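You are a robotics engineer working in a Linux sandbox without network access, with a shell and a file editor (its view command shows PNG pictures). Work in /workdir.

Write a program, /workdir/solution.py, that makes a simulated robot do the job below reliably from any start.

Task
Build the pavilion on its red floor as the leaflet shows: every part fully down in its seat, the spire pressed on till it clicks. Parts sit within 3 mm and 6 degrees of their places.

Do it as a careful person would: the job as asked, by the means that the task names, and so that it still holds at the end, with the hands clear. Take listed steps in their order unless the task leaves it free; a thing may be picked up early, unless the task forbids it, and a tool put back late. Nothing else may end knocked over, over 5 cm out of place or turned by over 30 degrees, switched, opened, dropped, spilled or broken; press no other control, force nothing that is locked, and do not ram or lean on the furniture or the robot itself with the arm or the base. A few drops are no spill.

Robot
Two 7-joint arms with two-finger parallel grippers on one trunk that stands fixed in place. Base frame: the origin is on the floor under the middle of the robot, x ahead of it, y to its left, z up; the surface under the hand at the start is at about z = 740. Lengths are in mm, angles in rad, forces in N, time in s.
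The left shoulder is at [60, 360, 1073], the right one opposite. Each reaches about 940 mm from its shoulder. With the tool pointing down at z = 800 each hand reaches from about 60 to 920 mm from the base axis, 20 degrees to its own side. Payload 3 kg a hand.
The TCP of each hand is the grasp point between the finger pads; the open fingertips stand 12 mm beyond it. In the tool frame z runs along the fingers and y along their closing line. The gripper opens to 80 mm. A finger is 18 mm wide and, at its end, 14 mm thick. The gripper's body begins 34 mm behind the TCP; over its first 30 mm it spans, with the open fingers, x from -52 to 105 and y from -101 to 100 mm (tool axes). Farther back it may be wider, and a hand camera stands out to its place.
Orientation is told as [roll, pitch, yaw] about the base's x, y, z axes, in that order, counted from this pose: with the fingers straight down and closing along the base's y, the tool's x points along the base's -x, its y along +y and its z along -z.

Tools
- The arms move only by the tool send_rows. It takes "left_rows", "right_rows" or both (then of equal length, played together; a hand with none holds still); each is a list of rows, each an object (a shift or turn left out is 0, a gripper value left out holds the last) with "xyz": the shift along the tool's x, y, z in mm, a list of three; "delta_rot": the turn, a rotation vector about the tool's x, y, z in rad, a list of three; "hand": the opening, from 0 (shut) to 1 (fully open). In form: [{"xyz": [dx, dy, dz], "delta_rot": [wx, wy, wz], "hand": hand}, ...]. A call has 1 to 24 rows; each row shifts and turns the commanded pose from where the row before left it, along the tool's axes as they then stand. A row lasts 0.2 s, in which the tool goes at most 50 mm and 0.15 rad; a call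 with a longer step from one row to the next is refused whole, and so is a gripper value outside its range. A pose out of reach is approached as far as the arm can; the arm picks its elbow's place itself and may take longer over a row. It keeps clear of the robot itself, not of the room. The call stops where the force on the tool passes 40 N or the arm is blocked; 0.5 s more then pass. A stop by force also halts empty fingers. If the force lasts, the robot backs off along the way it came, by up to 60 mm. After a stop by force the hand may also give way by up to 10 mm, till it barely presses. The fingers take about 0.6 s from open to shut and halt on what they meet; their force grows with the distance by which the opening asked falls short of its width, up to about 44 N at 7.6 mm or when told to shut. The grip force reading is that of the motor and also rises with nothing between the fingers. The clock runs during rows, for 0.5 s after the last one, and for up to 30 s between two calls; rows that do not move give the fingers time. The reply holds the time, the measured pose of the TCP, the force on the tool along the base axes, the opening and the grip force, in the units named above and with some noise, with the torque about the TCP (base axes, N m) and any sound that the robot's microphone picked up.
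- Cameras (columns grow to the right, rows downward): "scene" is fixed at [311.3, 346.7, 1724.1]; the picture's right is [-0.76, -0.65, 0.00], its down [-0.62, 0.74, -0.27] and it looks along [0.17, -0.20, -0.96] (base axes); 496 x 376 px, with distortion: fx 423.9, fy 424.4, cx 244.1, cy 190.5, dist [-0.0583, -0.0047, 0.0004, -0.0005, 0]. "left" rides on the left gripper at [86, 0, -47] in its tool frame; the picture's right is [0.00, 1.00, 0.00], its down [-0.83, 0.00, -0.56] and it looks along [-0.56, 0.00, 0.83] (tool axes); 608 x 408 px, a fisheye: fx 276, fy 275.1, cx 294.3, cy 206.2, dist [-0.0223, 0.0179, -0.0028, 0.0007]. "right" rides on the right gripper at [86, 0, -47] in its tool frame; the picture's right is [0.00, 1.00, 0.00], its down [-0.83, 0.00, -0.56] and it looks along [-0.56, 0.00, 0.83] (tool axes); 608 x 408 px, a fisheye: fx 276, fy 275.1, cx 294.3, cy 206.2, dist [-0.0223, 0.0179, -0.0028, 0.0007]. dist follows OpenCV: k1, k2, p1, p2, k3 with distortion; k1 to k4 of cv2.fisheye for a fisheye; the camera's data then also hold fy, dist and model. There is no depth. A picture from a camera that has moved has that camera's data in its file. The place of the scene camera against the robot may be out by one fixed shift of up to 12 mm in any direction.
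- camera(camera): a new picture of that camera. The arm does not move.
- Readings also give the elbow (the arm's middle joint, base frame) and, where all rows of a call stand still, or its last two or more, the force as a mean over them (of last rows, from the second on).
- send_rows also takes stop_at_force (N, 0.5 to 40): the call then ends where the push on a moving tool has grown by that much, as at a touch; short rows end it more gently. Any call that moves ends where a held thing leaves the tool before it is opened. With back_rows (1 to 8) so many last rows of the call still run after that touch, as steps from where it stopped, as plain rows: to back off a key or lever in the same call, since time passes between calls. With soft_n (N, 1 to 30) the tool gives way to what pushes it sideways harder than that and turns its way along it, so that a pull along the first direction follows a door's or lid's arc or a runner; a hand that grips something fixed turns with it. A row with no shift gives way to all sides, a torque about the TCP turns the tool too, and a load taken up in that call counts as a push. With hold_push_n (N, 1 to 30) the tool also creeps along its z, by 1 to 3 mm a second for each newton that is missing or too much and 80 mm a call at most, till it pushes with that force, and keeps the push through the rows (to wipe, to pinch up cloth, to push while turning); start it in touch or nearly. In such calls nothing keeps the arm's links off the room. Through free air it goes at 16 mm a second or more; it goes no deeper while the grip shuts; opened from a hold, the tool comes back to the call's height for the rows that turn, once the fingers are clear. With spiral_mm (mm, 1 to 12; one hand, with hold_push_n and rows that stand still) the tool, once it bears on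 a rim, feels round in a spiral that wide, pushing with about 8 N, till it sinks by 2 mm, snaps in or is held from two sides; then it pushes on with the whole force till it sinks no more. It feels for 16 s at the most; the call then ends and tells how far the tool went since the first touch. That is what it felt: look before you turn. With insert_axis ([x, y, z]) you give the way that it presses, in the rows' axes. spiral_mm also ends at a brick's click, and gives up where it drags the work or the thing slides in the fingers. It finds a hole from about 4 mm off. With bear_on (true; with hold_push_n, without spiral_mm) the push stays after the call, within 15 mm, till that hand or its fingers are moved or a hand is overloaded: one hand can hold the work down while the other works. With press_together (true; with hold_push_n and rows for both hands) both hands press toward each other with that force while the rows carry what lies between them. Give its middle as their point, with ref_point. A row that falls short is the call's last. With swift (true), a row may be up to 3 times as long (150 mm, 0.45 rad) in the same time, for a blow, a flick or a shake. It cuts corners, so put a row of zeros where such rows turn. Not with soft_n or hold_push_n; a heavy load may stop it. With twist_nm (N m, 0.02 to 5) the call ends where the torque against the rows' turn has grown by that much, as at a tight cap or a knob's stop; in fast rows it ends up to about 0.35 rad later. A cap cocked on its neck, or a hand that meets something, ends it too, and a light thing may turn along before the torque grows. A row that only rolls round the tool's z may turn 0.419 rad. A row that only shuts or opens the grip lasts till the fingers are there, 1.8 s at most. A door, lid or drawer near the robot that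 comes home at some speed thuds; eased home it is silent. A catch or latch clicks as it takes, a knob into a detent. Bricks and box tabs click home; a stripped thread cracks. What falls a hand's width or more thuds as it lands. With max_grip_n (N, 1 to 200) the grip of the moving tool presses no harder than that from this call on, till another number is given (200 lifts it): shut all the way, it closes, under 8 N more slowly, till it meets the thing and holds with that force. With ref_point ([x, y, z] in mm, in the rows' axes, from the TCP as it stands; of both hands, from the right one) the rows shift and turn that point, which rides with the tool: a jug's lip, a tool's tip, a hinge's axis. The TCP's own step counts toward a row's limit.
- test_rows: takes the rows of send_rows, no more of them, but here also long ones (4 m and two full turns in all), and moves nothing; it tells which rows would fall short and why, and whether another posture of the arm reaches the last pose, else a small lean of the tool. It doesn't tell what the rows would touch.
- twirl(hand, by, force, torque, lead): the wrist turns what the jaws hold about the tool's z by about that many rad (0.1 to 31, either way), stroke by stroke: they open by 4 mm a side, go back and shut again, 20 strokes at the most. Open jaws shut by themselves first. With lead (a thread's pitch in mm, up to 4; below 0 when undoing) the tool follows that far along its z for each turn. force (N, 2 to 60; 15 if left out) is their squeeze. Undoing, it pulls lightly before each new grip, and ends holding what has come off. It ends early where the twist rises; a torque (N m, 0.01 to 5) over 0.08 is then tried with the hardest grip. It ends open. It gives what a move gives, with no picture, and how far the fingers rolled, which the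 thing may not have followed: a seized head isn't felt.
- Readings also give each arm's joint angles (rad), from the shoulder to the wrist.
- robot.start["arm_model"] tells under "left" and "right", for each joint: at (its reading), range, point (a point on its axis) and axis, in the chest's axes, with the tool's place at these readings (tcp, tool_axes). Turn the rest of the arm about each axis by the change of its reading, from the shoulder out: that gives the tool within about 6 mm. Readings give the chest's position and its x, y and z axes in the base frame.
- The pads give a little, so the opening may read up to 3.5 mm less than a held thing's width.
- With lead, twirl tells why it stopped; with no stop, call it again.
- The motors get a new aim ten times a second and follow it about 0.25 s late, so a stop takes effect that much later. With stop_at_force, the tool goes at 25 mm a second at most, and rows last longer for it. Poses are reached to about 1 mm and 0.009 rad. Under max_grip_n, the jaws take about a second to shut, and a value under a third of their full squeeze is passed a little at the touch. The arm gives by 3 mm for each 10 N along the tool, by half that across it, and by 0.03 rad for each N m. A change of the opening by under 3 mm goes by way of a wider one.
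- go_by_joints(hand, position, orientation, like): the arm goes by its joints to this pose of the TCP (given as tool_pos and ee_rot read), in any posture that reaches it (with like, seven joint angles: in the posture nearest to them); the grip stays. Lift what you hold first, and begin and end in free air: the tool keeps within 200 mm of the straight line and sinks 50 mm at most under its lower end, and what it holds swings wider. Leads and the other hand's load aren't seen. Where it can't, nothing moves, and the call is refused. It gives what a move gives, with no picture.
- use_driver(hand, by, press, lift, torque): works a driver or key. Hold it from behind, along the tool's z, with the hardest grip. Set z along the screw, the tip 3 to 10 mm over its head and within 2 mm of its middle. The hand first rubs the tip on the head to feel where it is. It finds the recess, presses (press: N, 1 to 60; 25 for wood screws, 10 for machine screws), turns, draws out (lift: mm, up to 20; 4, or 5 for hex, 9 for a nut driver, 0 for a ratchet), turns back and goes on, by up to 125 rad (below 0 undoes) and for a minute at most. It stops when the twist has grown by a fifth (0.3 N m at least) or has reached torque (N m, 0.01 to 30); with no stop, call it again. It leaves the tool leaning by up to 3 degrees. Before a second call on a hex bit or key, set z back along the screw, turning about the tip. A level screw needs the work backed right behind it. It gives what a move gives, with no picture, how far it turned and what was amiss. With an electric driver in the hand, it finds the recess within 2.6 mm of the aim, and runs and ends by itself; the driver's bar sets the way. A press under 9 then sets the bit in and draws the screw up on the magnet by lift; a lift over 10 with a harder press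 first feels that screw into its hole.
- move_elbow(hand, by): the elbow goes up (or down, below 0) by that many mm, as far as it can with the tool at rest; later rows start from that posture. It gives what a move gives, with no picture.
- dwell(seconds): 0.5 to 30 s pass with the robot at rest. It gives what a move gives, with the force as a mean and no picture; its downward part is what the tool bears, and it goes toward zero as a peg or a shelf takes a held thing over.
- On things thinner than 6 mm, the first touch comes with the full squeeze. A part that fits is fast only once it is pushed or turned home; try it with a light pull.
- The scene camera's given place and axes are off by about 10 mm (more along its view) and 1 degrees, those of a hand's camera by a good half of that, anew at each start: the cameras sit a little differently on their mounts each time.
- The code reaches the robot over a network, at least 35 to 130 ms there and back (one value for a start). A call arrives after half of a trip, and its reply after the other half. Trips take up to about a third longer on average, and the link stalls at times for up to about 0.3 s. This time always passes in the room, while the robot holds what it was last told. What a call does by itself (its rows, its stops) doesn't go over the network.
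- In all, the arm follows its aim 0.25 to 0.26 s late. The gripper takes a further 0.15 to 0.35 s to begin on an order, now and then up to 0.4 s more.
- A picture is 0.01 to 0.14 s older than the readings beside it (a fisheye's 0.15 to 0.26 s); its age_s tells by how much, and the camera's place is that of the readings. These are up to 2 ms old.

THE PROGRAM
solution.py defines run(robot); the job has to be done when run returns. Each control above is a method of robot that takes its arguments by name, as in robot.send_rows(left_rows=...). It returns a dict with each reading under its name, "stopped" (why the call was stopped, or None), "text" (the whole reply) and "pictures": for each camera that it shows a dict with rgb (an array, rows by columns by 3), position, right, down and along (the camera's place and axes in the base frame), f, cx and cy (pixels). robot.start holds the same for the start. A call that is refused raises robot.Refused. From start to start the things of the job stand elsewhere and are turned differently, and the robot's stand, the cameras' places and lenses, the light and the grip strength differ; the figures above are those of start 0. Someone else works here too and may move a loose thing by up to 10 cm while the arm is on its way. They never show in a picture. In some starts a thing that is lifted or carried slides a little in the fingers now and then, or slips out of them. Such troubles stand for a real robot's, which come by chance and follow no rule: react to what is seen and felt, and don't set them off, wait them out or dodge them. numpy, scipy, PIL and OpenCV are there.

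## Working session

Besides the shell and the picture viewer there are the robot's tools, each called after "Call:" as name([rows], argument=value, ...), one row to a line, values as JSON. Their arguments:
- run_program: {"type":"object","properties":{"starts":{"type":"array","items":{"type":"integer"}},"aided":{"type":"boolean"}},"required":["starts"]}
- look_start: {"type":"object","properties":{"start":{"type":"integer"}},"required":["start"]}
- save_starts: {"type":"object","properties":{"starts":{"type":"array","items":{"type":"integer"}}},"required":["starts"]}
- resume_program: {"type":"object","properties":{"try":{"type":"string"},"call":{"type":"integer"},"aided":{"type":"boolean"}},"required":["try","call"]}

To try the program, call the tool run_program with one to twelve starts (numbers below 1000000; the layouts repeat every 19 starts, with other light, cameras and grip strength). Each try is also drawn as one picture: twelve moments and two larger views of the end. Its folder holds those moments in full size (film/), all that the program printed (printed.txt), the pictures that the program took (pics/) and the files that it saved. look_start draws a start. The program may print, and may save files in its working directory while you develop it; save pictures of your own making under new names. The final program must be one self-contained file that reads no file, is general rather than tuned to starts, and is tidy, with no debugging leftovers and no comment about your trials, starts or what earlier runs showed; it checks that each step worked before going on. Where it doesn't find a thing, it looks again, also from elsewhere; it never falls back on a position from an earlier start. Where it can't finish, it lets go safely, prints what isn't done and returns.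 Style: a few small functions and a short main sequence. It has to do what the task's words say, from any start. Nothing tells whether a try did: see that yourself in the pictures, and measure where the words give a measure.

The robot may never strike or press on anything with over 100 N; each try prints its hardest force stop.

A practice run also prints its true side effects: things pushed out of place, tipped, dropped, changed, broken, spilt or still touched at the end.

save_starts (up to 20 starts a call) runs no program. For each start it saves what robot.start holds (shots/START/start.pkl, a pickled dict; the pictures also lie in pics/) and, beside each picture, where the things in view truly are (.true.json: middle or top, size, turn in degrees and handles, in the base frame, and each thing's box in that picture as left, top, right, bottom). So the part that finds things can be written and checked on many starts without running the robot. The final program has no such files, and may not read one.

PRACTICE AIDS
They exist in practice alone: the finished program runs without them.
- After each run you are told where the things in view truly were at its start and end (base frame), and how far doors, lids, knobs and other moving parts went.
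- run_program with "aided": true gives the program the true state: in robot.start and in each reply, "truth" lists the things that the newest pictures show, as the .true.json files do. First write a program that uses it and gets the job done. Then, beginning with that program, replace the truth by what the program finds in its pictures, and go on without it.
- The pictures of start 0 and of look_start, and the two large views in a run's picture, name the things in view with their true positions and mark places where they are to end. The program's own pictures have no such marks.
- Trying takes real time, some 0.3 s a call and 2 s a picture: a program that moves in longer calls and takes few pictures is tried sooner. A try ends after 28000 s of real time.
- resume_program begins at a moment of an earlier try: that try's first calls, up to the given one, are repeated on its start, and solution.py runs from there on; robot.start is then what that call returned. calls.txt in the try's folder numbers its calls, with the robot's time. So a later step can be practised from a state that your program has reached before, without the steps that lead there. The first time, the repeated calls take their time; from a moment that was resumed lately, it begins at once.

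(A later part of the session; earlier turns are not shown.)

```bash
cd /workdir && cat src/a_geo.py src/b_shapes.py
```

```text
"""Builds the wedding table pavilion with the left arm, guided by its hand camera.

Lengths are in mm, angles in rad, forces in N. A pose is a 4x4 matrix.
"""
import re
import time
from dataclasses import dataclass
from functools import cache
from itertools import product
from operator import itemgetter

import cv2
import numpy as np
from scipy.ndimage import gaussian_filter1d
from scipy.optimize import least_squares
from scipy.spatial import cKDTree
from scipy.spatial.transform import Rotation

# ---------------------------------------------------------------- poses


def pose(shift=(0, 0, 0), turn=(0, 0, 0)):
    T = np.eye(4)
    T[:3, :3], T[:3, 3] = Rotation.from_rotvec(turn).as_matrix(), shift
    return T


def upright(x=0., y=0., z=0., yaw=0.):
    return pose((x, y, z), (0, 0, yaw))


def carry(T, points):
    return np.asarray(points) @ T[:3, :3].T + T[:3, 3]


def unit(v):
    return v / (np.linalg.norm(v, axis=-1, keepdims=True) + 1e-12)


def turn_of(T):
    return Rotation.from_matrix(T[:3, :3]).as_rotvec()


def yaw_of(T):
    return np.arctan2(T[1, 0], T[0, 0])


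def tilt_of(T):
    return np.arccos(np.clip(T[2, 2], -1, 1))


def distance(A, B):
    return np.linalg.norm(A[:3, 3] - B[:3, 3])


def raised(T, height):
    return pose((0, 0, height)) @ T


inv = np.linalg.inv

# ---------------------------------------------------------------- shapes

RED, YELLOW, TEAL, WHITE, BROWN, WOOD, PAPER, GOLD = range(8)


def ring(corners, radius=1., phase=0.):
    angle = (np.arange(corners) + phase) * 2 * np.pi / corners
    return radius * np.c_[np.cos(angle), np.sin(angle)]


def rectangle(half_x, half_y):
    return np.array([[1, 1], [-1, 1], [-1, -1], [1, -1]]) * [half_x, half_y]


def octagon(half_width):
    return ring(8, half_width / np.cos(np.pi / 8), .5)


class Shape:
    """Points on a thing's edges, and the convex solids that hide what lies behind it."""

    def __init__(self, spacing=2.5):
        self.spacing, self.solids = spacing, []
        self.edges = np.zeros((0, 14))  # point, stretch, both face normals, sharpness, colour

    def edge(self, start, end, face_a, face_b, sharp, colour):
        count = max(1, round(np.linalg.norm(end - start) / self.spacing))
        points = start + np.outer((np.arange(count) + .5) / count, end - start)
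        rest = np.r_[(end - start) / count, face_a, face_b, sharp, colour]
        self.edges = np.vstack([self.edges, np.c_[points, np.tile(rest, (count, 1))]])

    def rim(self, outline, colour, at):
        """The edge of a flat face in the xy plane of `at`; the face lies left of the outline."""
        points = carry(at, np.c_[outline, np.zeros(len(outline))])
        for start, end in zip(points, np.roll(points, -1, 0)):
            self.edge(start, end, at[:3, 2], unit(np.cross(end - start, at[:3, 2])), 2, colour)
        return self

    def body(self, outline, profile, colour=None, at=np.eye(4), creases=()):
        """An outline swept along z by (scale, height) pairs; with no colour it only hides."""
        rings = [carry(at, np.c_[outline * s, np.full(len(outline), z)]) for s, z in profile]
        up = np.tile(at[:3, 2], (len(outline), 1))
        faces = [-up]
        for low, high in zip(rings, rings[1:]):
            sides = unit(np.cross(np.roll(low, -1, 0) - low, high - low))
            normals = np.vstack([sides, up[0], -up[0]])
            self.solids.append((normals, (normals * np.vstack([low, high[0], low[0]])).sum(1)))
            faces.append(sides)
        faces.append(up)
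        if colour is not None:
            for k, i in product(range(len(rings)), range(len(outline))):
                self.edge(rings[k][i - 1], rings[k][i], faces[k + 1][i - 1], faces[k][i - 1],
                          k in creases, colour)
                if k:
                    self.edge(rings[k - 1][i], rings[k][i], faces[k][i - 1], faces[k][i], 0, colour)
        return self

    def box(self, half_x, half_y, low, high, colour=None, **more):
        return self.body(rectangle(half_x, half_y), [(1, low), (1, high)], colour, **more)

    def border(self, radius, height, away, colour):
        """A ring round the z axis at which a colour ends, upward (away is 1) or downward (-1)."""
        points = np.c_[ring(24, radius), np.full(24, height)]
        for start, end in zip(points, np.roll(points, -1, 0)):
            facing = unit(unit((start + end) * [1, 1, 0]) + (0, 0, .5))
            self.edge(start, end, facing, (0, 0, away), 2, colour)
        return self

    def lathe(self, profile, colour, **more):
        return self.body(ring(20), profile, colour, **more)

    def add(self, other, at):
        edges = other.edges.copy()
        edges[:, :12] = (edges[:, :12].reshape(-1, 3) @ at[:3, :3].T).reshape(-1, 12)
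        edges[:, :3] += at[:3, 3]
        self.edges = np.vstack([self.edges, edges])
        for normals, offsets in other.solids:
            normals = normals @ at[:3, :3].T
            self.solids.append((normals, offsets + normals @ at[:3, 3]))
        return self

    def hides(self, points, eye, margin):
        """Which of the points the shape, grown by margin, hides from the eye (own frame)."""
        hidden = np.zeros(len(points), bool)
        for normals, offsets in self.solids:
            slope = (eye - points) @ normals.T + 1e-9
            crossing = (offsets + margin - points @ normals.T) / slope
            enter = np.where(slope < 0, crossing, 0).max(1)
            hidden |= enter < np.where(slope > 0, crossing, 1).min(1)
        return hidden


FLOOR_TOP, PITCH = 28., 52.
CORNERS = rectangle(PITCH, PITCH)


def floor_shape():
    shape = Shape(3).box(80, 80, 0, 13).box(70, 70, 13, FLOOR_TOP)
    top = upright(z=FLOOR_TOP)
    shape.rim(rectangle(80, 80), RED, upright(z=13)).rim(rectangle(70.2, 70.2), RED, top)
    holes = [ring(12, 16)] + [rectangle(8.4, 8.4) + c for c in CORNERS]
    for hole in holes + [rectangle(5.4, 20.4) + (x, 0) for x in (-PITCH, PITCH)]:
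        shape.rim(hole[::-1], RED, top)
    return shape


def roof_shape():
    arc = np.linspace(-1.3, 1.3, 7)
    side = np.vstack([np.c_[64.3 + 10.5 * np.cos(arc), 22.5 * k + 10.5 * np.sin(arc)] for k in np.arange(-2.5, 3)])
    outline = np.vstack([side @ upright(yaw=-k * np.pi / 2)[:2, :2] for k in range(4)])
    shape = Shape(3).box(72, 72, 0, 12).rim(outline, RED, upright(z=12))
    for corner in CORNERS:
        shape.rim(octagon(6.25)[::-1] + corner, RED, upright(z=12))
    shape.body(octagon(26), [(1, 12), (1, 34.2)], WHITE, creases=(0, 1))
    return shape.lathe([(5.6, 34.2), (5.6, 41.5), (2.7, 46)], None)


def railing_shape():
    shape = Shape().box(4.5, 19.5, 0, 16).box(4.87, 34.85, 16, 55, YELLOW, creases=(1,))
    arch = np.vstack([[(-4.7, 24), (4.7, 24)], ring(12, 4.7)[:7] + (0, 38.3)])
    for face, y in product((0, np.pi), (-24, -8, 8, 24)):
        shape.rim(arch[::-1], YELLOW, upright(yaw=face) @ pose((4.8, y, 0), np.ones(3) * 2 * np.pi / 3 ** 1.5))
    return shape


def pillar_shape():
    shape = Shape(2).box(7.4, 7.4, 1, 16.2, WHITE).box(12, 12, 16.2, 26.2, WHITE, creases=(1,))
    shape.lathe([(10.3, 26.2), (10.3, 31), (8.8, 34), (9.45, 55), (8.8, 75), (8.05, 98.2), (11, 106.3),
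                 (11.5, 110.4), (11.5, 114.9)], WHITE, creases=(8,))
    shape.border(11.6, 110.5, -1, GOLD).border(11.6, 112.5, 1, GOLD)
    return shape.lathe([(5.6, 114.9), (5.6, 121.8), (2.7, 125.9)], WHITE)


def urn_shape():
    profile = [(13.4, 0), (14.75, 1.5), (15, 18.5), (8.5, 24), (13.7, 32), (17.8, 40), (18.2, 46), (17.6, 52),
               (15.8, 53.6)]
    return Shape().lathe(profile, TEAL).lathe([(15.7, 53.6), (14.5, 66), (5, 72)], None).border(16, 53.6, 1, TEAL)


def dome_shape():
    profile = [(22.6, 0), (24.3, 4), (26.2, 9), (27.4, 15), (27.3, 21), (26.1, 27), (22.9, 33), (18.5, 39),
               (12.7, 44), (7.9, 50.6)]
    return Shape().lathe(profile, YELLOW, creases=(9,)).lathe([(3, 50.6), (3, 57.5), (1.8, 60)], WHITE)


def spire_shape():
    profile = [(8.2, 0), (8.8, 3), (8.65, 9), (8.25, 12), (7.4, 15), (6.1, 18), (4.5, 22), (3.1, 28), (1.1, 36)]
    return Shape(1.5).lathe(profile, BROWN)


def finger_shape(opening):
    shape = Shape().box(15, 103, -150, -36).box(33, 103, -150, -44)
    for side in (-1, 1):
        shape.box(10, 7.5, -9, 12.5, at=pose((0, side * (opening / 2 + 7), 0)))
        shape.box(12, 10, -24, 0, at=pose((0, side * (opening / 2 + 8), -6), (side * .5, 0, 0)))
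        shape.box(13, 10, -45, -22, at=pose((0, side * (opening / 2 + 18), 0)))
    return shape


def block_shape():
    return Shape(5).box(65, 135, 0, 22, WOOD)


@dataclass(eq=False)
class Kind:
    name: str
    shape: Shape
    colour: int
    area: float  # of its colour, seen from above
    boxes: list  # half x, half y, bottom, top: the room that it takes
    turns: int  # equal positions in a full turn, 0 if it is round
    width: float = 0  # that has to pass between the fingers
    grip_height: float = 0
    grip_yaws: tuple = range(0, 360, 15)
    grip_pitch: float = 0  # at which it is held best
    depth: float = 15  # how far it sinks into its seat

    @property
    def height(self):
        return self.boxes[-1][3]

    @property
    def size(self):
        return max(self.height, 2 * self.boxes[0][1])


FLOOR = Kind("floor", floor_shape(), RED, 23000, [(80, 80, 0, 13), (70, 70, 13, 28)], 2)
BLOCK = Kind("block", block_shape(), WOOD, 28000, [(65, 135, 0, 22)], 1)
URN = Kind("urn", urn_shape(), TEAL, 900, [(16, 16, 0, 56), (12, 12, 56, 72)], 0, 36, 47)
RAILING = Kind("railing", railing_shape(), YELLOW, 1500, [(5, 35, 0, 55)], 2, 10, 46, range(0, 360, 90))
PILLAR = Kind("pillar", pillar_shape(), WHITE, 1500, [(12, 12, 0, 115), (5, 5, 115, 126)], 4, 24, 97)
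ROOF = Kind("roof", roof_shape(), RED, 17000, [(74, 74, 0, 12), (26, 26, 12, 46)], 4, 52, 29,
            range(0, 360, 45), depth=11)
DOME = Kind("dome", dome_shape(), YELLOW, 2500, [(25, 25, 0, 36), (14, 14, 36, 48), (3, 3, 48, 60)], 0, 54, 20,
            grip_pitch=.6, depth=12)
SPIRE = Kind("spire", spire_shape(), BROWN, 330, [(9, 9, 0, 36)], 0, 18, 11, depth=10)
```

```bash
cd /workdir && cat src/c_vision.py src/d_survey.py src/e_arm.py
```

```text
# ---------------------------------------------------------------- vision

FIT = itemgetter(1)  # of a pose with its fit
LENS = pose((85.8, 0, -46.75))
LENS[:3, :3] = unit(np.array([[0, 1, 0], [-.826, 0, -.563], [-.563, 0, .826]])).T
LIKENESS = np.array([[1, -1, 0], [-.2, 1, -.9], [-1, 1, 0], [-.6, 0, 1], [.8, .2, -1.4],
                     [1, 0, -1], [.3, .3, .4], [.5, .5, -1.2]], np.float32)


class View:
    """A picture of the hand camera; `mount` corrects the camera's place on the hand."""

    def __init__(self, picture, opening, mount=np.eye(4), tint=(1, 1, 1)):
        axes = np.array([picture[key] for key in ("right", "down", "along")]).T
        self.given = pose(picture["position"], Rotation.from_matrix(axes).as_rotvec())
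        self.tool, self.mount = self.given @ inv(LENS), mount
        self.focal = np.array([picture["f"], picture["fy"]])
        self.centre = np.array([picture["cx"], picture["cy"]])
        self.warp = np.r_[picture["dist"][3::-1], 1]
        self.rgb = picture["rgb"] / (255 * np.float32(tint))
        self.fingers = finger_shape(opening)

    @property
    def camera(self):
        return self.given @ self.mount

    def project(self, points):
        local = carry(inv(self.camera), points)
        across = np.hypot(local[..., :1], local[..., 1:2]) + 1e-9
        angle = np.arctan2(across, local[..., 2:])
        radius = np.minimum(angle, 1.5) * np.polyval(self.warp, np.minimum(angle, 1.5) ** 2)
        return self.centre + self.focal * radius * local[..., :2] / across

    def shows(self, points, hiders=()):
        """Which points lie in the picture, hidden by neither the fingers nor the hiders."""
        pixels = self.project(points)
        shown = np.linalg.norm((pixels - self.centre) / self.focal, axis=1) < 1.03
        shown &= ((pixels > 4) & (pixels < np.array(self.rgb.shape[1::-1]) - 5)).all(1)
        for shape, T in [(self.fingers, self.tool), *hiders]:
            back = inv(T)
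            shown[shown] = ~shape.hides(carry(back, points[shown]), carry(back, self.camera[:3, 3]), .8)
        return shown


def sample(image, pixels):
    pixels = pixels.astype(np.float32)
    return cv2.remap(image, pixels[..., 0], pixels[..., 1], cv2.INTER_LINEAR, borderMode=cv2.BORDER_REPLICATE)


def outline(view, shape, T, hiders):
    """A shape's visible edge points, with their outward directions in the picture, colours and weights."""
    points, tangent, face_a, face_b, (sharp, colour, *_) = (
        *np.split(shape.edges[:, :12], 4, 1), shape.edges[:, 12:].T)
    eye = carry(inv(T), view.camera[:3, 3])
    sight = unit(eye - points)
    front_a, front_b = (face_a * sight).sum(1) > .15 * (sharp == 2), (face_b * sight).sum(1) > 0
    keep = np.where(sharp == 2, front_a, (front_a != front_b) | (front_a & (sharp == 1)))
    outward = np.where((front_a & (sharp > 0))[:, None], face_b, unit(face_a + face_b))
    keep[keep] = ~shape.hides(points[keep], eye, -.25)
    keep[keep] = view.shows(carry(T, points[keep]), hiders)
    points = points[keep]
    pixels, ahead, outside = (view.project(carry(T, points + .1 * step))
                              for step in (0, tangent[keep], outward[keep]))
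    normal = unit(ahead - pixels)[:, ::-1] * [1, -1]
    normal *= np.sign(((outside - pixels) * normal).sum(1))[:, None]
    length = 10 * np.linalg.norm(ahead - pixels, axis=1)
    return points, normal, colour[keep].astype(int), np.minimum(length / 3, 1)


def nearest_edges(view, pixels, normal, colour, reach):
    """How far along each normal the nearest clear colour edge lies, and how much it counts."""
    steps = np.arange(-reach - 2, reach + 2.01, .5)
    line = pixels[:, None] + steps[:, None] * normal[:, None]
    beside = normal[:, None, ::-1] * [1, -1]
    profile = sum(sample(view.rgb, line + k * beside) for k in (-1, 0, 1)) / 3
    change = gaussian_filter1d(profile, 1.5, axis=1, order=1)
    slope = np.linalg.norm(change, axis=2) / (np.linalg.norm(profile, axis=2).mean(1, keepdims=True) + .1)
    leaving = (change * LIKENESS[colour][:, None]).sum(2) < 0
    peak = (slope >= np.roll(slope, 1, 1)) & (slope > np.roll(slope, -1, 1)) & (abs(steps) <= reach)
    merit = peak * slope * np.where(leaving, 1, .6 * np.isin(colour, (WHITE, BROWN))[:, None])
    best = (merit * np.exp(-.7 * (steps / reach) ** 2)).argmax(1).clip(1, len(steps) - 2)
    before, top, after = (slope[np.arange(len(best)), best + k] for k in (-1, 0, 1))
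    offset = steps[best] + .25 * np.clip((after - before) / (2 * top - before - after + 1e-9), -1, 1)
    return offset, merit.any(1) * np.clip(top / .015 - .3, 0, 1)


def shifted(T, frame, step):
    return frame @ pose(step[:3], step[3:6]) @ inv(frame) @ T


def search(views, shape, T, spread, frame, hiders, stages=((4, 1), (2.5, .4), (1.3, .15))):
    """The pose within `spread` of T at which the shape's outline best bounds its colours, and its score."""
    random = np.random.default_rng(0)
    for blur, share in stages:
        steps = random.uniform(-1, 1, (1000, 6)) * spread * share
        steps[0] = 0
        turns, score = Rotation.from_rotvec(steps[:, 3:]).as_matrix().swapaxes(1, 2), np.zeros(len(steps))
        for view in views:
            visible = outline(view, shape, T, hiders)
            if len(visible[0]) < 8:
                continue
            points, normal, colour, size = (column[::1 + len(column) * len(views) // 250] for column in visible)
            pixels = view.project(carry(frame, carry(inv(frame) @ T, points) @ turns + steps[:, None, :3]))
            for c in set(colour):
                image = cv2.GaussianBlur(view.rgb @ LIKENESS[c], (0, 0), blur / 2)
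                at, out = pixels[:, colour == c], blur * normal[colour == c]
                contrast = np.tanh(8 * (sample(image, at - out) - sample(image, at + out)))
                score += contrast @ size[colour == c] / size.sum()
        T = shifted(T, frame, steps[score.argmax()])
    return T, score.max()


def refine(views, shape, T, spread, frame, hiders, calibrate=False):
    """Pulls the outline onto the pictures' edges. Returns the pose and the share that matches."""
    scale = np.r_[spread, np.multiply(calibrate, [15, 15, 15, .02, .02, .02])]
    free, mount = np.flatnonzero(scale), views[0].mount

    def place(x):
        step = np.zeros(12)
        step[free] = x * scale[free]
        for view in views:
            view.mount = mount @ pose(step[6:9], step[9:])
        return shifted(T, frame, step)

    def misses(x):
        at = place(x)
        return np.concatenate([((view.project(carry(at, points)) - goal) * normal).sum(1)
                               for view, points, goal, normal, *_ in matches])

    x = np.zeros(len(free))
    for reach in (4, 3, 2, 2):
        matches, at = [], place(x)
        for view in views:
            points, normal, colour, size = outline(view, shape, at, hiders)
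            if len(points) >= 8:
                pixels = view.project(carry(at, points))
                offset, strength = nearest_edges(view, pixels, normal, colour, reach)
                matches.append((view, points, pixels + offset[:, None] * normal, normal, strength, size))
        if not matches:
            return at, 0.
        (strength, size), miss = np.hstack([match[4:] for match in matches]), misses(x)
        slopes = np.array([(misses(x + 1e-4 * e) - miss) / 1e-4 for e in np.eye(len(x))]).T
        for _ in range(5):
            weighted = slopes.T * strength * size / (1 + (miss / (.25 * reach)) ** 2)
            step = -np.linalg.solve(weighted @ slopes + np.eye(len(x)), weighted @ miss + x)
            x, miss = x + step, miss + slopes @ step
    tolerance = .6 + 110 / min(distance(view.camera, T) for view in views)  # pixels
    return place(x), np.average(np.minimum(2 * strength, 1) * (abs(miss) < tolerance), weights=size)


def locate(view, shape, T, spread, frame=None, hiders=()):
    """The pose of a shape expected near T, and how well it fits (0 to 1).

    `spread` bounds its shifts and turns along the axes of `frame`, by default its own.
    """
    frame = T if frame is None else frame
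    guesses = T, search([view], shape, T, spread, frame, hiders)[0]
    return max((refine([view], shape, guess, spread, frame, hiders) for guess in guesses), key=FIT)


# ---------------------------------------------------------------- reading the table

# Shares of red and green, with the table as grey; the last four are other things' colours.
PALETTE = {RED: (.58, .19), YELLOW: (.455, .435), TEAL: (.12, .42), WHITE: (.29, .333), BROWN: (.43, .385),
           WOOD: (.385, .355), -1: (.333, .333), -2: (.49, .34), -3: (.25, .43), -4: (.44, .24)}
CELL = 3.
SURE = .5  # the share of an outline that must match
PLAN = np.stack(np.meshgrid(np.arange(250, 1100, CELL), np.arange(-560, 800, CELL), indexing="ij"), -1)


def shares(rgb):
    return (rgb[..., :2] + .005) / (rgb.sum(-1, keepdims=True) + .015)


def from_above(view, height):
    """The picture laid flat on a level plane, and where it shows that plane."""
    points = np.dstack([PLAN, np.full(PLAN.shape[:2], height)])
    shown = view.shows(points.reshape(-1, 3)).reshape(PLAN.shape[:2])
    return sample(view.rgb, view.project(points)), shown


def colours(rgb):
    gaps = np.linalg.norm(shares(rgb)[:, :, None] - np.array(list(PALETTE.values())), axis=-1)
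    return np.where(rgb.sum(-1) > .25, np.array(list(PALETTE))[gaps.argmin(-1)], -1)


def table_tint(views, height):
    """The commonest colour in front of the robot, scaled so that the table becomes mid grey."""
    middle = (abs(PLAN - (600, 50)) < (170, 350)).all(-1)
    rgb = np.vstack([flat[shown & middle] for flat, shown in (from_above(v, height) for v in views)])
    counts = np.histogram2d(*shares(rgb).T, 200, [(0, 1)] * 2)[0]
    mode = np.unravel_index(cv2.GaussianBlur(counts, (0, 0), 1.5).argmax(), counts.shape)
    return np.median(rgb[np.linalg.norm(shares(rgb) - (np.array(mode) + .5) / 200, axis=1) < .015], 0) / .55


def blobs(view, kind, table):
    """Places on the table where a patch of the kind's colour has about the kind's size."""
    flat, shown = from_above(view, table + .45 * kind.height)
    mask = cv2.medianBlur(((colours(flat) == kind.colour) & shown).astype(np.uint8), 3)
    if kind is BLOCK:
        mask = cv2.morphologyEx(mask, cv2.MORPH_CLOSE, np.ones((9, 9)))
    _, labels, stats, _ = cv2.connectedComponentsWithStats(mask)
    size = stats[:, 4] * CELL ** 2 / kind.area
    return [PLAN[labels == k] for k in np.flatnonzero((size > .35) & (size < 3)) if k]


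def standing_guesses(kind, patch, table):
    """Upright poses that could have made a patch."""
    middle, _, degrees = cv2.minAreaRect(patch.astype(np.float32))
    if not kind.turns:
        return [upright(*patch.mean(0), table)]
    offsets = (0, -20, 20, -40, 40) if kind in (RAILING, PILLAR) else (0,)
    return [upright(*middle, table, np.radians(degrees + quarter + offset))
            for quarter in range(0, 360 // kind.turns, 90) for offset in offsets]


def candidates(views, kind, shape, table, hiders):
    """The poses at which the views show a thing of this kind, best first, each with its fit."""
    found = []
    for view in views:
        for patch in blobs(view, kind, table):
            if any(np.linalg.norm(T[:2, 3] - patch.mean(0)) < 25 and fit > SURE for T, fit in found):
                continue
            spread = [15, 15, 0, 0, 0, .2 * (kind.turns > 0)]
            T, _ = max((locate(view, shape, guess, spread, hiders=hiders)
                        for guess in standing_guesses(kind, patch, table)), key=FIT)
            found.append(refine(views, shape, T, spread, T, hiders))
    return sorted(found, key=lambda f: -f[1])


def strongest_border(flats, measure, area, angles, length):
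    """The straight border on the table across which a measure of colour rises most.

    Returns its strength and a pose at its middle whose x points across it.
    """
    total, count = 0, 0
    for flat, shown in flats:
        shown = cv2.erode(shown.astype(np.uint8), np.ones((7, 7))) * area
        total = total + shown * np.array(np.gradient(cv2.GaussianBlur(measure(flat), (0, 0), 1)))
        count = count + shown
    rise = total / np.maximum(count, 1)
    best, middle, size = (0, None), np.array(PLAN.shape[1::-1]) / 2, max(PLAN.shape)
    for angle in angles:
        turn = cv2.getRotationMatrix2D(middle, -np.degrees(angle), 1)
        turn[:, 2] += size / 2 - middle
        across = np.cos(angle) * rise[0] + np.sin(angle) * rise[1] - .05 * (count > 0)
        score = cv2.blur(cv2.warpAffine(across, turn, (size, size)), (int(length / CELL), 1))
        if score.max() > best[0]:
            cell = cv2.invertAffineTransform(turn) @ np.r_[cv2.minMaxLoc(score)[3], 1]
            best = score.max(), upright(*(PLAN[0, 0] + CELL * cell[::-1]), 0, angle)
    return best


def fixtures(views, table):
    """Boxes (pose, half sizes) for the table, the wall beyond its left edge and the leaning leaflets."""
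    def bluer(rgb):
        return np.clip((1 / 3 - shares(rgb)[..., 0]) / .02, -.2, 1)

    def whiter(rgb):
        return np.clip((rgb[..., 2] - .55 * rgb[..., 0] - .27) / .12, 0, 1)

    flats = [from_above(view, table) for view in views]
    boxes = [(upright(z=table - 503), (2000, 2000, 500))]
    strength, edge = strongest_border(flats, bluer, PLAN[..., 1] > 430, np.pi / 2 + np.linspace(-.1, .1, 11), 450)
    if strength > .05:
        boxes.append((edge @ pose((520, 0, table)), (500, 2000, 2000)))
    area = PLAN[..., 0] > 600
    for _ in range(2):
        strength, edge = strongest_border(flats, whiter, area, np.linspace(-.5, .5, 41), 420)
        if strength > .03:
            boxes.append((edge @ pose((-8, 0, table), (0, .47, 0)) @ pose((40, 0, 140)), (40, 230, 165)))
            area = area & (abs(PLAN[..., 1] - edge[1, 3]) > 230)
    return boxes


def fit_mount(views, sightings):
    """Finds the camera's true mount from views of the floor. Returns the floor's pose."""
    corners = np.c_[CORNERS, np.full(4, FLOOR_TOP)]
    first = sightings[0]

    def misses(x):
        floor = carry(upright(*x[6:]), corners)
        seen = [carry(view.given @ pose(x[:3], x[3:6]) @ inv(view.camera) @ T, corners)
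                for view, T in zip(views, sightings)]
        return np.r_[np.ravel(np.array(seen) - floor), x[:3] / 10, x[3:6] * 60]

    x = least_squares(misses, np.r_[np.zeros(6), first[:3, 3], yaw_of(first)], loss="soft_l1").x
    floor = upright(*x[6:])
    for view in views:
        view.mount = pose(x[:3], x[3:6])
    for _ in range(2):
        floor, fit = refine(views, FLOOR.shape, floor, [20, 20, 20, 0, 0, .1], floor, (), calibrate=True)
    return floor, fit


# ---------------------------------------------------------------- the arm

DOWN = pose(turn=(0, np.pi, 0))


def hand_pose(x, y, z, yaw=0., pitch=0.):
    """The tool pointing down; a positive pitch lifts the camera's side of the hand."""
    return upright(x, y, z, yaw) @ pose(turn=(0, pitch, 0)) @ DOWN


class Arm:
    """One arm. `pose` is where its tool is; `aim` is where it was sent, round which it lands with some scatter."""

    def __init__(self, robot, side):
        self.robot, self.side, self.mount, self.tint = robot, side, np.eye(4), np.ones(3)
        model, chest = robot.start["arm_model"][side], np.array(robot.start["chest position"])
        self.rest, self.limits = np.array(model["at"]), np.array(model["range"]).T + [[.08], [-.08]]
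        self.limits[0, 3] = .62  # keeps the elbow bent
        self.pivots, self.axes = model["point"] + chest, unit(np.array(model["axis"]))
        self.rest_pose = pose(model["tcp"] + chest, Rotation.from_matrix(model["tool_axes"]).inv().as_rotvec())
        self.clicked = False
        self.read(robot.start)
        self.aim, self.looks = self.pose, 0

    def read(self, reply):
        """Takes in a reply; returns why the call was stopped, if it was."""
        place, angles, self.opening, self.joints, self.force = (
            np.array(reply[f"{self.side}_{name}"], float)
            for name in ("tool_pos", "ee_rot", "gripper_width", "joint angles", "contact_force"))
        self.pose = pose(place, Rotation.from_euler("xyz", angles).as_rotvec()) @ DOWN
        self.clicked |= bool(re.search("heard:.*(snap|click)", reply["text"]))
        if reply["stopped"]:
            self.aim, self.looks = self.pose, 0
        return reply["stopped"]

    def forward(self, joints):
        """The tool's pose, and each joint's place and axis."""
        R, shift, pivots, axes = np.eye(3), np.zeros(3), [], []
        turns = Rotation.from_rotvec(self.axes * (joints - self.rest)[:, None]).as_matrix()
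        for turn, pivot, axis in zip(turns, self.pivots, self.axes):
            pivots.append(R @ pivot + shift)
            axes.append(R @ axis)
            R, shift = R @ turn, R @ (pivot - turn @ pivot) + shift
        return np.vstack([np.c_[R, shift], [0, 0, 0, 1]]) @ self.rest_pose, np.array(pivots), np.array(axes)

    def solve(self, goal):
        """Joint angles for a tool pose with the elbow straight up, or None."""
        bearing = np.arctan2(*(goal[:3, 3] - self.pivots[0])[1::-1])
        roll = np.arctan2(-goal[0, 1], goal[1, 1]) - bearing
        joints = np.array([-bearing, .3, 0, 1.9, 0, 1, (roll + .8 + np.pi) % (2 * np.pi) - .8 - np.pi])
        for _ in range(15):
            tool, pivots, axes = self.forward(joints)
            miss = np.r_[goal[:3, 3] - tool[:3, 3], 300 * turn_of(goal @ inv(tool))]
            if np.linalg.norm(miss) < .3:
                return joints
            slopes = np.c_[np.cross(axes, tool[:3, 3] - pivots), 300 * axes] * (np.arange(7) != 2)[:, None]
            step = np.linalg.solve(slopes @ slopes.T + 50 * np.eye(7), slopes @ miss)
            joints = np.clip(joints + step / max(1, 2 * abs(step).max()), *self.limits)
        return None

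    def send(self, rows, **options):
        for first in range(0, len(rows), 24):
            stopped = self.read(self.robot.send_rows(**{f"{self.side}_rows": rows[first:first + 24]}, **options))
            if stopped:
                return stopped
        return None

    def move(self, goal, step=30., **options):
        """Moves the tool straight to a pose, by `step` a row."""
        change, self.aim = inv(self.aim) @ goal, goal
        turn = turn_of(change)
        count = int(1 + max(np.linalg.norm(change[:3, 3]) / step, np.linalg.norm(turn) / .12))
        return self.send([dict(xyz=(change[:3, 3] @ pose(turn=turn * k / count)[:3, :3] / count).tolist(),
                               delta_rot=(turn / count).tolist()) for k in range(count)], **options)

    def swing(self, goal):
        """Moves to a pose by the joints, or straight where that is refused."""
        angles = Rotation.from_matrix((goal @ DOWN)[:3, :3]).as_euler("xyz")
        try:
            reply = self.robot.go_by_joints(hand=self.side, position=goal[:3, 3].tolist(),
                                            orientation=angles.tolist(), like=self.solve(goal).tolist())
        except self.robot.Refused:
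            return self.move(goal)
        self.aim, self.looks = goal, 2
        return self.read(reply)

    def open(self, width):
        self.send([dict(hand=min(width / 80, 1))])

    def close(self, force):
        self.send([dict(hand=0)], max_grip_n=force)
        self.send([{}] * 2)

    def look(self):
        time.sleep(.4)  # pictures lag behind the readings
        view = View(self.robot.camera(camera=self.side)["pictures"][self.side], self.opening, self.mount, self.tint)
        self.pose, self.looks = view.tool, self.looks + 1
        self.aim = pose((self.aim[:3, 3] - self.pose[:3, 3]) * (1 - 1 / min(self.looks, 4))) @ self.pose
        return view


def box_points(half_x, half_y, low, high, x=0., y=0.):
    """Points over a box's surface."""
    bounds = np.array([(x - half_x, x + half_x), (y - half_y, y + half_y), (low, high)], float)
    grid = np.array(list(product(*(np.linspace(a, b, int((b - a) / 17) + 2) for a, b in bounds))))
    return grid[(grid[:, :, None] == bounds).any((1, 2))]


HAND = np.vstack([box_points(22, 101, -45, -34), box_points(32, 103, -110, -48), box_points(12, 22, -80, -34, -41),
                  box_points(30, 20, -80, -34, 77), box_points(46, 46, -250, -115)])


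@cache
def hand_points(opening):
    fingers = [box_points(half_x, half_y, low, high, y=side * (opening / 2 + half_y))
               for side in (-1, 1) for half_x, half_y, low, high in ((9.5, 7.5, -8, 12), (12, 14, -34, -20))]
    return np.vstack([HAND, *fingers])


def depths(box, points):
    """How far each point lies outside a box; below 0 it lies inside."""
    T, half = box
    outside = abs((points - T[:3, 3]) @ T[:3, :3]) - half
    return np.linalg.norm(outside.clip(0), axis=1) + outside.max(1).clip(max=0)


def gaps(boxes, points, radii=0.):
    """How far the points, or balls round them, stay from each box."""
    return np.array([(depths(box, points) - radii).min() for box in boxes])
```

```bash
cd /workdir && cat src/f_site.py src/g_seek.py
```

```text
# ---------------------------------------------------------------- the site

LEAST_GAP = 1.5
BLOCKED = 100  # the least effort of a pose that the arm cannot take
SURVEY = [hand_pose(480, y, 1080, 0, .2) for y in (300, 100, -100)] + [hand_pose(560, 330, 1050, 1.2, .1)]
SECOND_LOOK = [hand_pose(640, 250, 1060), hand_pose(640, 0, 1060), hand_pose(450, -50, 1060, -1.2, .3),
               hand_pose(420, 200, 1060, 0, .55)]


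class Trouble(Exception):
    """A step has not worked out."""


@dataclass(eq=False)
class Thing:
    kind: Kind
    place: np.ndarray  # its pose on its support
    support: object = None  # another thing or the arm
    first: np.ndarray = None  # its pose at the outset
    home: np.ndarray = None  # its pose before it was last picked up
    width: float = 0  # between the fingers
    tried: tuple = ()  # the grips that it was picked up with

    @property
    def pose(self):
        return self.place if self.support is None else self.support.pose @ self.place

    @property
    def base(self):
        return self.support.base if isinstance(self.support, Thing) else self

    @property
    def boxes(self):
        return [(self.pose @ upright(z=(low + high) / 2), (x, y, (high - low) / 2))
                for x, y, low, high in self.kind.boxes]

    @property
    def points(self):
        return carry(self.pose, np.vstack([box_points(*box) for box in self.kind.boxes]))

    @property
    def toppled(self):
        return tilt_of(self.pose) > .1

    @property
    def bottom(self):
        return carry(self.pose, self.kind.shape.edges[:, :3])[:, 2].min()

    def put(self, T, support):
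        self.place, self.support = T if support is None else inv(support.pose) @ T, support


class Site:
    """The things on the table, and the arm that works among them."""

    def __init__(self, robot):
        self.arm, self.table, self.fixed = Arm(robot, "left"), 740., []
        self.things = [Thing(kind, upright()) for kind in (FLOOR, BLOCK, URN, ROOF, DOME, SPIRE)]
        self.floor, self.block = self.things[:2]
        self.things += [Thing(kind, upright(x, y, 8.5), self.block)
                        for kind, y in ((RAILING, -85), (PILLAR, 0), (PILLAR, 110)) for x in (-36, 36)]

    def on(self, support):
        return [thing for thing in self.things if thing.support is support]

    def obstacles(self, *ignored):
        return self.fixed + [box for thing in self.things
                             if thing not in ignored and thing.support is not self.arm for box in thing.boxes]

    def hiders(self, *ignored):
        return [(thing.kind.shape, thing.pose) for thing in self.things if thing not in ignored]

    def clearance(self, thing):
        """How far a thing on the table stands from the others."""
        others = [other for other in self.on(None) if other is not thing]
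        return min(gaps(self.fixed[1:] + [other.boxes[0] for other in others], thing.points).min(),
                   *(gaps(thing.boxes, other.points).min() for other in others))

    def room(self, joints, points, boxes):
        """How far the elbow, the wrist and points on the hand stay from each box."""
        tool, pivots, _ = self.arm.forward(joints)
        return np.minimum(gaps(boxes, carry(tool, points)), gaps(boxes, pivots[3:5], np.array([125, 85])))

    def effort(self, tool, opening, boxes):
        """How cramped a pose is, with the way down to it."""
        points, tools = hand_points(opening), (tool, raised(tool, 100))
        gap = gaps(boxes, carry(tool, points))
        if gap.min() > LEAST_GAP:
            postures = [self.arm.solve(T) for T in tools]
            if any(joints is None for joints in postures):
                return 10 * BLOCKED
            gap = np.minimum(*(self.room(joints, points, boxes) for joints in postures))
        return np.exp(-gap / 6).sum() if gap.min() > LEAST_GAP else BLOCKED + 10 * (LEAST_GAP - gap.min())

    def travel(self, goal):
        """Takes the hand and its load through free air, by the shortest way with room."""
        def aside(T, height, inward):
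            place = np.minimum(T[:3, 3], (680, 350, np.inf)) if inward else T[:3, 3]
            return pose((*place[:2], max(place[2], height)), turn_of(T))

        def merit(stops):
            postures = [arm.joints] + [arm.solve(T) for T in stops]
            if any(joints is None for joints in postures):
                return -np.inf
            way = np.vstack([np.linspace(a, b, 2 + int(abs(b - a).max() / .06))[1:]
                             for a, b in zip(postures, postures[1:])])
            gap = np.array([self.room(joints, points, boxes).min() for joints in way])
            return -np.exp((20 - gap) / 8).sum() - len(stops) - len(way) / 20

        arm, boxes, routes = self.arm, self.obstacles(), []
        points = np.vstack([hand_points(round(float(arm.opening))),
                            *(carry(inv(arm.pose), load.points) for load in self.on(arm))])
        for rise, inward in product((0, 60, 130, 220), (False, True)):
            height = min(arm.pose[2, 3], goal[2, 3]) + rise
            stops = [aside(arm.pose, height, False), aside(arm.pose, height, inward),
                     aside(goal, height, inward), aside(goal, height, False), goal]
            routes.append([b for a, b in zip([arm.pose] + stops, stops) if abs(a - b).max() > 1e-6])
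        merits = [merit(stops) for stops in routes]
        if max(merits) < -300:
            raise Trouble("no free way")
        for T in routes[np.argmax(merits)]:
            if arm.swing(T) and distance(arm.pose, T) > 5:
                raise Trouble("the arm was stopped on its way")

    def look_from(self, T):
        self.travel(T)
        return self.arm.look()

    def look_round(self, point, count=3):
        """Views of a point from several sides."""
        views, boxes = [], self.obstacles()
        for yaw, pitch in ((1.3, 0), (0, 0), (-1.57, 0), (-.5, .35), (.7, .5), (-1, .6), (-2.5, .4)):
            hand = hand_pose(0, 0, 0, yaw, pitch)
            poses = (pose(point - carry(hand @ LENS, (0, 0, away))) @ hand for away in (250, 300))
            free = next((T for T in poses if self.effort(T, 80, boxes) < .5), None)
            if free is not None and len(views) < count:
                views.append(self.look_from(free))
        return views

    def spot(self, view, thing):
        """Measures a thing near where it should be; tells whether it is there."""
        spread = 6, 6, 0, 0, 0, .1 * (thing.kind.turns > 0 or thing.toppled)
        T, fit = locate(view, thing.kind.shape, thing.pose, spread, pose(thing.pose[:3, 3]), self.hiders(thing))
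        if fit > SURE:
            thing.put(T, thing.support)
        return fit > SURE

    def find(self, views, thing):
        """Looks for a thing, with all that stands on it, all over the table."""
        family = [other for other in self.things if other.base is thing]
        marker = max((t for t in family if t.kind.colour == thing.kind.colour), key=lambda t: t.pose[2, 3])
        shape, height = Shape(), self.table + marker.pose[2, 3] - thing.pose[2, 3]
        for other in family:
            shape.add(other.kind.shape, inv(marker.pose) @ other.pose)
        hiders = self.hiders(*family)
        T, fit = refine(views, shape, marker.pose, [3, 3, 0, 0, 0, .03], marker.pose, hiders)
        if fit < SURE + .1:
            others = self.obstacles(*family)
            T, fit = max([(T, fit)] + [found for found in candidates(views, marker.kind, shape, height, hiders)
                                       if gaps(others, carry(found[0], [(0, 0, 10)])).min() > 0], key=FIT)
        if fit > SURE:
            thing.place = T @ inv(marker.pose) @ thing.place
        return fit > SURE

    def survey(self, views, *ignored):
        """Finds all that stands on the table; what it misses it looks for from elsewhere, and returns if in vain."""
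        missing = [thing for thing in self.on(None) if thing not in ignored and not self.find(views, thing)]
        if missing:
            views = [self.look_from(T) for T in SECOND_LOOK]
        return [thing for thing in missing if not self.find(views, thing)]

    def overview(self):
        return [self.look_from(T) for T in SURVEY]

    def calibrate(self, views):
        """Finds the camera's tint and mount, the table's height and the fixtures."""
        def sighting(view):
            fits = [locate(view, FLOOR.shape, guess, (20, 20, 20, 0, 0, .15)) for patch in
                    blobs(view, FLOOR, self.table) for guess in standing_guesses(FLOOR, patch, self.table)]
            return view, *max(fits, key=FIT, default=(None, 0))

        tint = table_tint(views, self.table)
        self.arm.tint = self.arm.tint * tint
        for view in views:
            view.rgb /= tint
        self.fixed = fixtures(views, self.table)
        seen = [sighting(view) for view in views]
        _, floor, fit = max(seen, key=itemgetter(2))
        if fit < SURE:
            raise Trouble("the floor is not in sight")
        seen += [sighting(view) for view in self.look_round(np.r_[floor[:2, 3], self.table + FLOOR_TOP], 4)]
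        seen = [(view, T @ upright(yaw=np.pi * (T[:3, 0] @ floor[:3, 0] < 0))) for view, T, fit in seen if fit > .7]
        floor, fit = fit_mount(*zip(*seen)) if len(seen) > 3 else (None, 0)
        if fit < .75:
            raise Trouble("the views of the floor disagree")
        self.floor.place, self.table, self.arm.mount = floor, floor[2, 3], seen[0][0].mount
        for view in views:
            view.mount = self.arm.mount
        self.fixed = fixtures(views, self.table)


# ---------------------------------------------------------------- finding a lost part


def colour_spots(site, views, part, points):
    """Clusters of the points at which the views agree on the part's colour and no known thing explains it."""
    kind, alike, votes = part.kind, Shape(), []
    for T, (x, y, z) in site.fixed[1:] * (kind.colour == WHITE) + [
            box for thing in site.things if thing is not part and thing.kind.colour == kind.colour
            for box in thing.boxes]:
        alike.box(x + 3, y + 3, -z - 3, z + 3, at=T)
    for view in views:
        mask = cv2.medianBlur(np.uint8(colours(view.rgb) == kind.colour), 3)
        votes.append(sample(cv2.dilate(mask, np.ones((3, 3))), view.project(points)) > 0)
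    shared = sum(votes) > 1
    points, votes = points[shared], np.where(np.array(votes)[:, shared], 1, -1)
    for view, vote in zip(views, votes):
        eye = view.camera[:3, 3]
        behind = eye + (points - eye) * (site.table - eye[2]) / (points[:, 2:] - eye[2])
        vote *= view.shows(points, site.hiders(part)) & ~(alike.hides(behind, eye, 0) & (vote > 0))
    free = np.all([depths(box, points) > 4 for box in site.obstacles(part)], 0)
    weights, spots = free * (votes.sum(0) - 1).clip(0) ** 2, []
    points, weights = points[weights > 0], weights[weights > 0]
    while len(points) > 3 and len(spots) < 4:
        density = [weights[near].sum() for near in cKDTree(points).query_ball_point(points, 10)]
        near = np.linalg.norm(points - points[np.argmax(density)], axis=1) < kind.size * .8
        spots.append(np.average(points[near], 0, weights[near]))
        points, weights = points[~near], weights[~near]
    return spots


def standing_fits(site, views, part, spot):
    """Fits of the part upright on each level that lies under a spot."""
    kind, hiders, fits = part.kind, site.hiders(part), []
    spread = (20, 20, 0, 0, 0, .2 * (kind.turns > 0))
    levels = {T[2, 3] + half[2] for T, half in site.obstacles(part)[len(site.fixed):]
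              if min(half[:2]) > 20 and depths((T, half), np.array([(*spot[:2], T[2, 3])]))[0] < 15}
    for level, yaw in product(levels | {site.table}, np.arange(0, 2 * np.pi / (kind.turns or 24), .4)):
        guess = upright(*spot[:2], level, yaw)
        T, _ = search(views, kind.shape, guess, spread, guess, hiders)
        fits.append(refine(views, kind.shape, T, spread, T, hiders))
    return fits


def toppled_fits(site, views, part, spot):
    """Fits of the part as it leans or lies at about a spot."""
    kind, frame, hiders, fits = part.kind, pose(spot), site.hiders(part), []
    middle = pose(-kind.shape.edges[kind.shape.edges[:, -1] == kind.colour, :3].mean(0))
    spread = np.r_[[7 + kind.size / 10] * 3, .25, .25, .25]
    guesses = [frame @ upright(yaw=heading) @ pose(turn=(0, tilt, 0)) @ upright(yaw=spin) @ middle
               for tilt, heading in product((.4, 1, 1.57, 2.05), np.arange(0, 6.2, .45))
               for spin in (0, np.pi / 2)[:1 + (kind is RAILING)]]
    rough = [search(views, kind.shape, guess, spread, frame, hiders, [(4, 1)]) for guess in guesses]
    for T, _ in sorted(rough, key=FIT)[-10:]:
        T, _ = search(views, kind.shape, T, .7 * spread, frame, hiders)
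        T, _ = refine(views, kind.shape, T, spread, frame, hiders)
        T, fit = refine(views, kind.shape, T, spread, frame, hiders)
        points = carry(T, kind.shape.edges[:, :3])
        if points[:, 2].min() > site.table - 3 and gaps(site.obstacles(part), points).min() < 8:
            spin = 0 if kind.turns else np.arctan2(T[2, 1], T[2, 0])  # lays a round part's y level
            fits.append((T @ upright(yaw=spin), fit - .08))
    return fits


def seek(site, part, views, likely):
    """Finds a part that was dropped or moved: at one of its likely poses, or near the way between them."""
    def at_likely(views):
        return [refine(views, part.kind.shape, T, (2, 2, 0, 0, 0, .03), T, site.hiders(part)) for T in likely]

    aside = cKDTree(np.linspace(likely[0][:2, 3], likely[-1][:2, 3], 20)).query(PLAN)[0]
    for reach in (130, 350):
        area = PLAN[aside < reach]
        points = np.array([np.c_[area, np.full(len(area), site.table + z)] for z in range(5, 200, 5)]).swapaxes(0, 1)
        spots = [carry(T, (0, 0, part.kind.height / 2)) for T, fit in at_likely(views) if fit > SURE]
        for spot in spots + colour_spots(site, views, part, points):
            close = site.look_round(spot)
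            fits = at_likely(close) + standing_fits(site, close, part, spot) + toppled_fits(site, close, part, spot)
            T, fit = max(fits, key=FIT)
            if fit > SURE + .1:
                return part.put(T, None)
    raise Trouble(f"the {part.kind.name} is not to be found")
```

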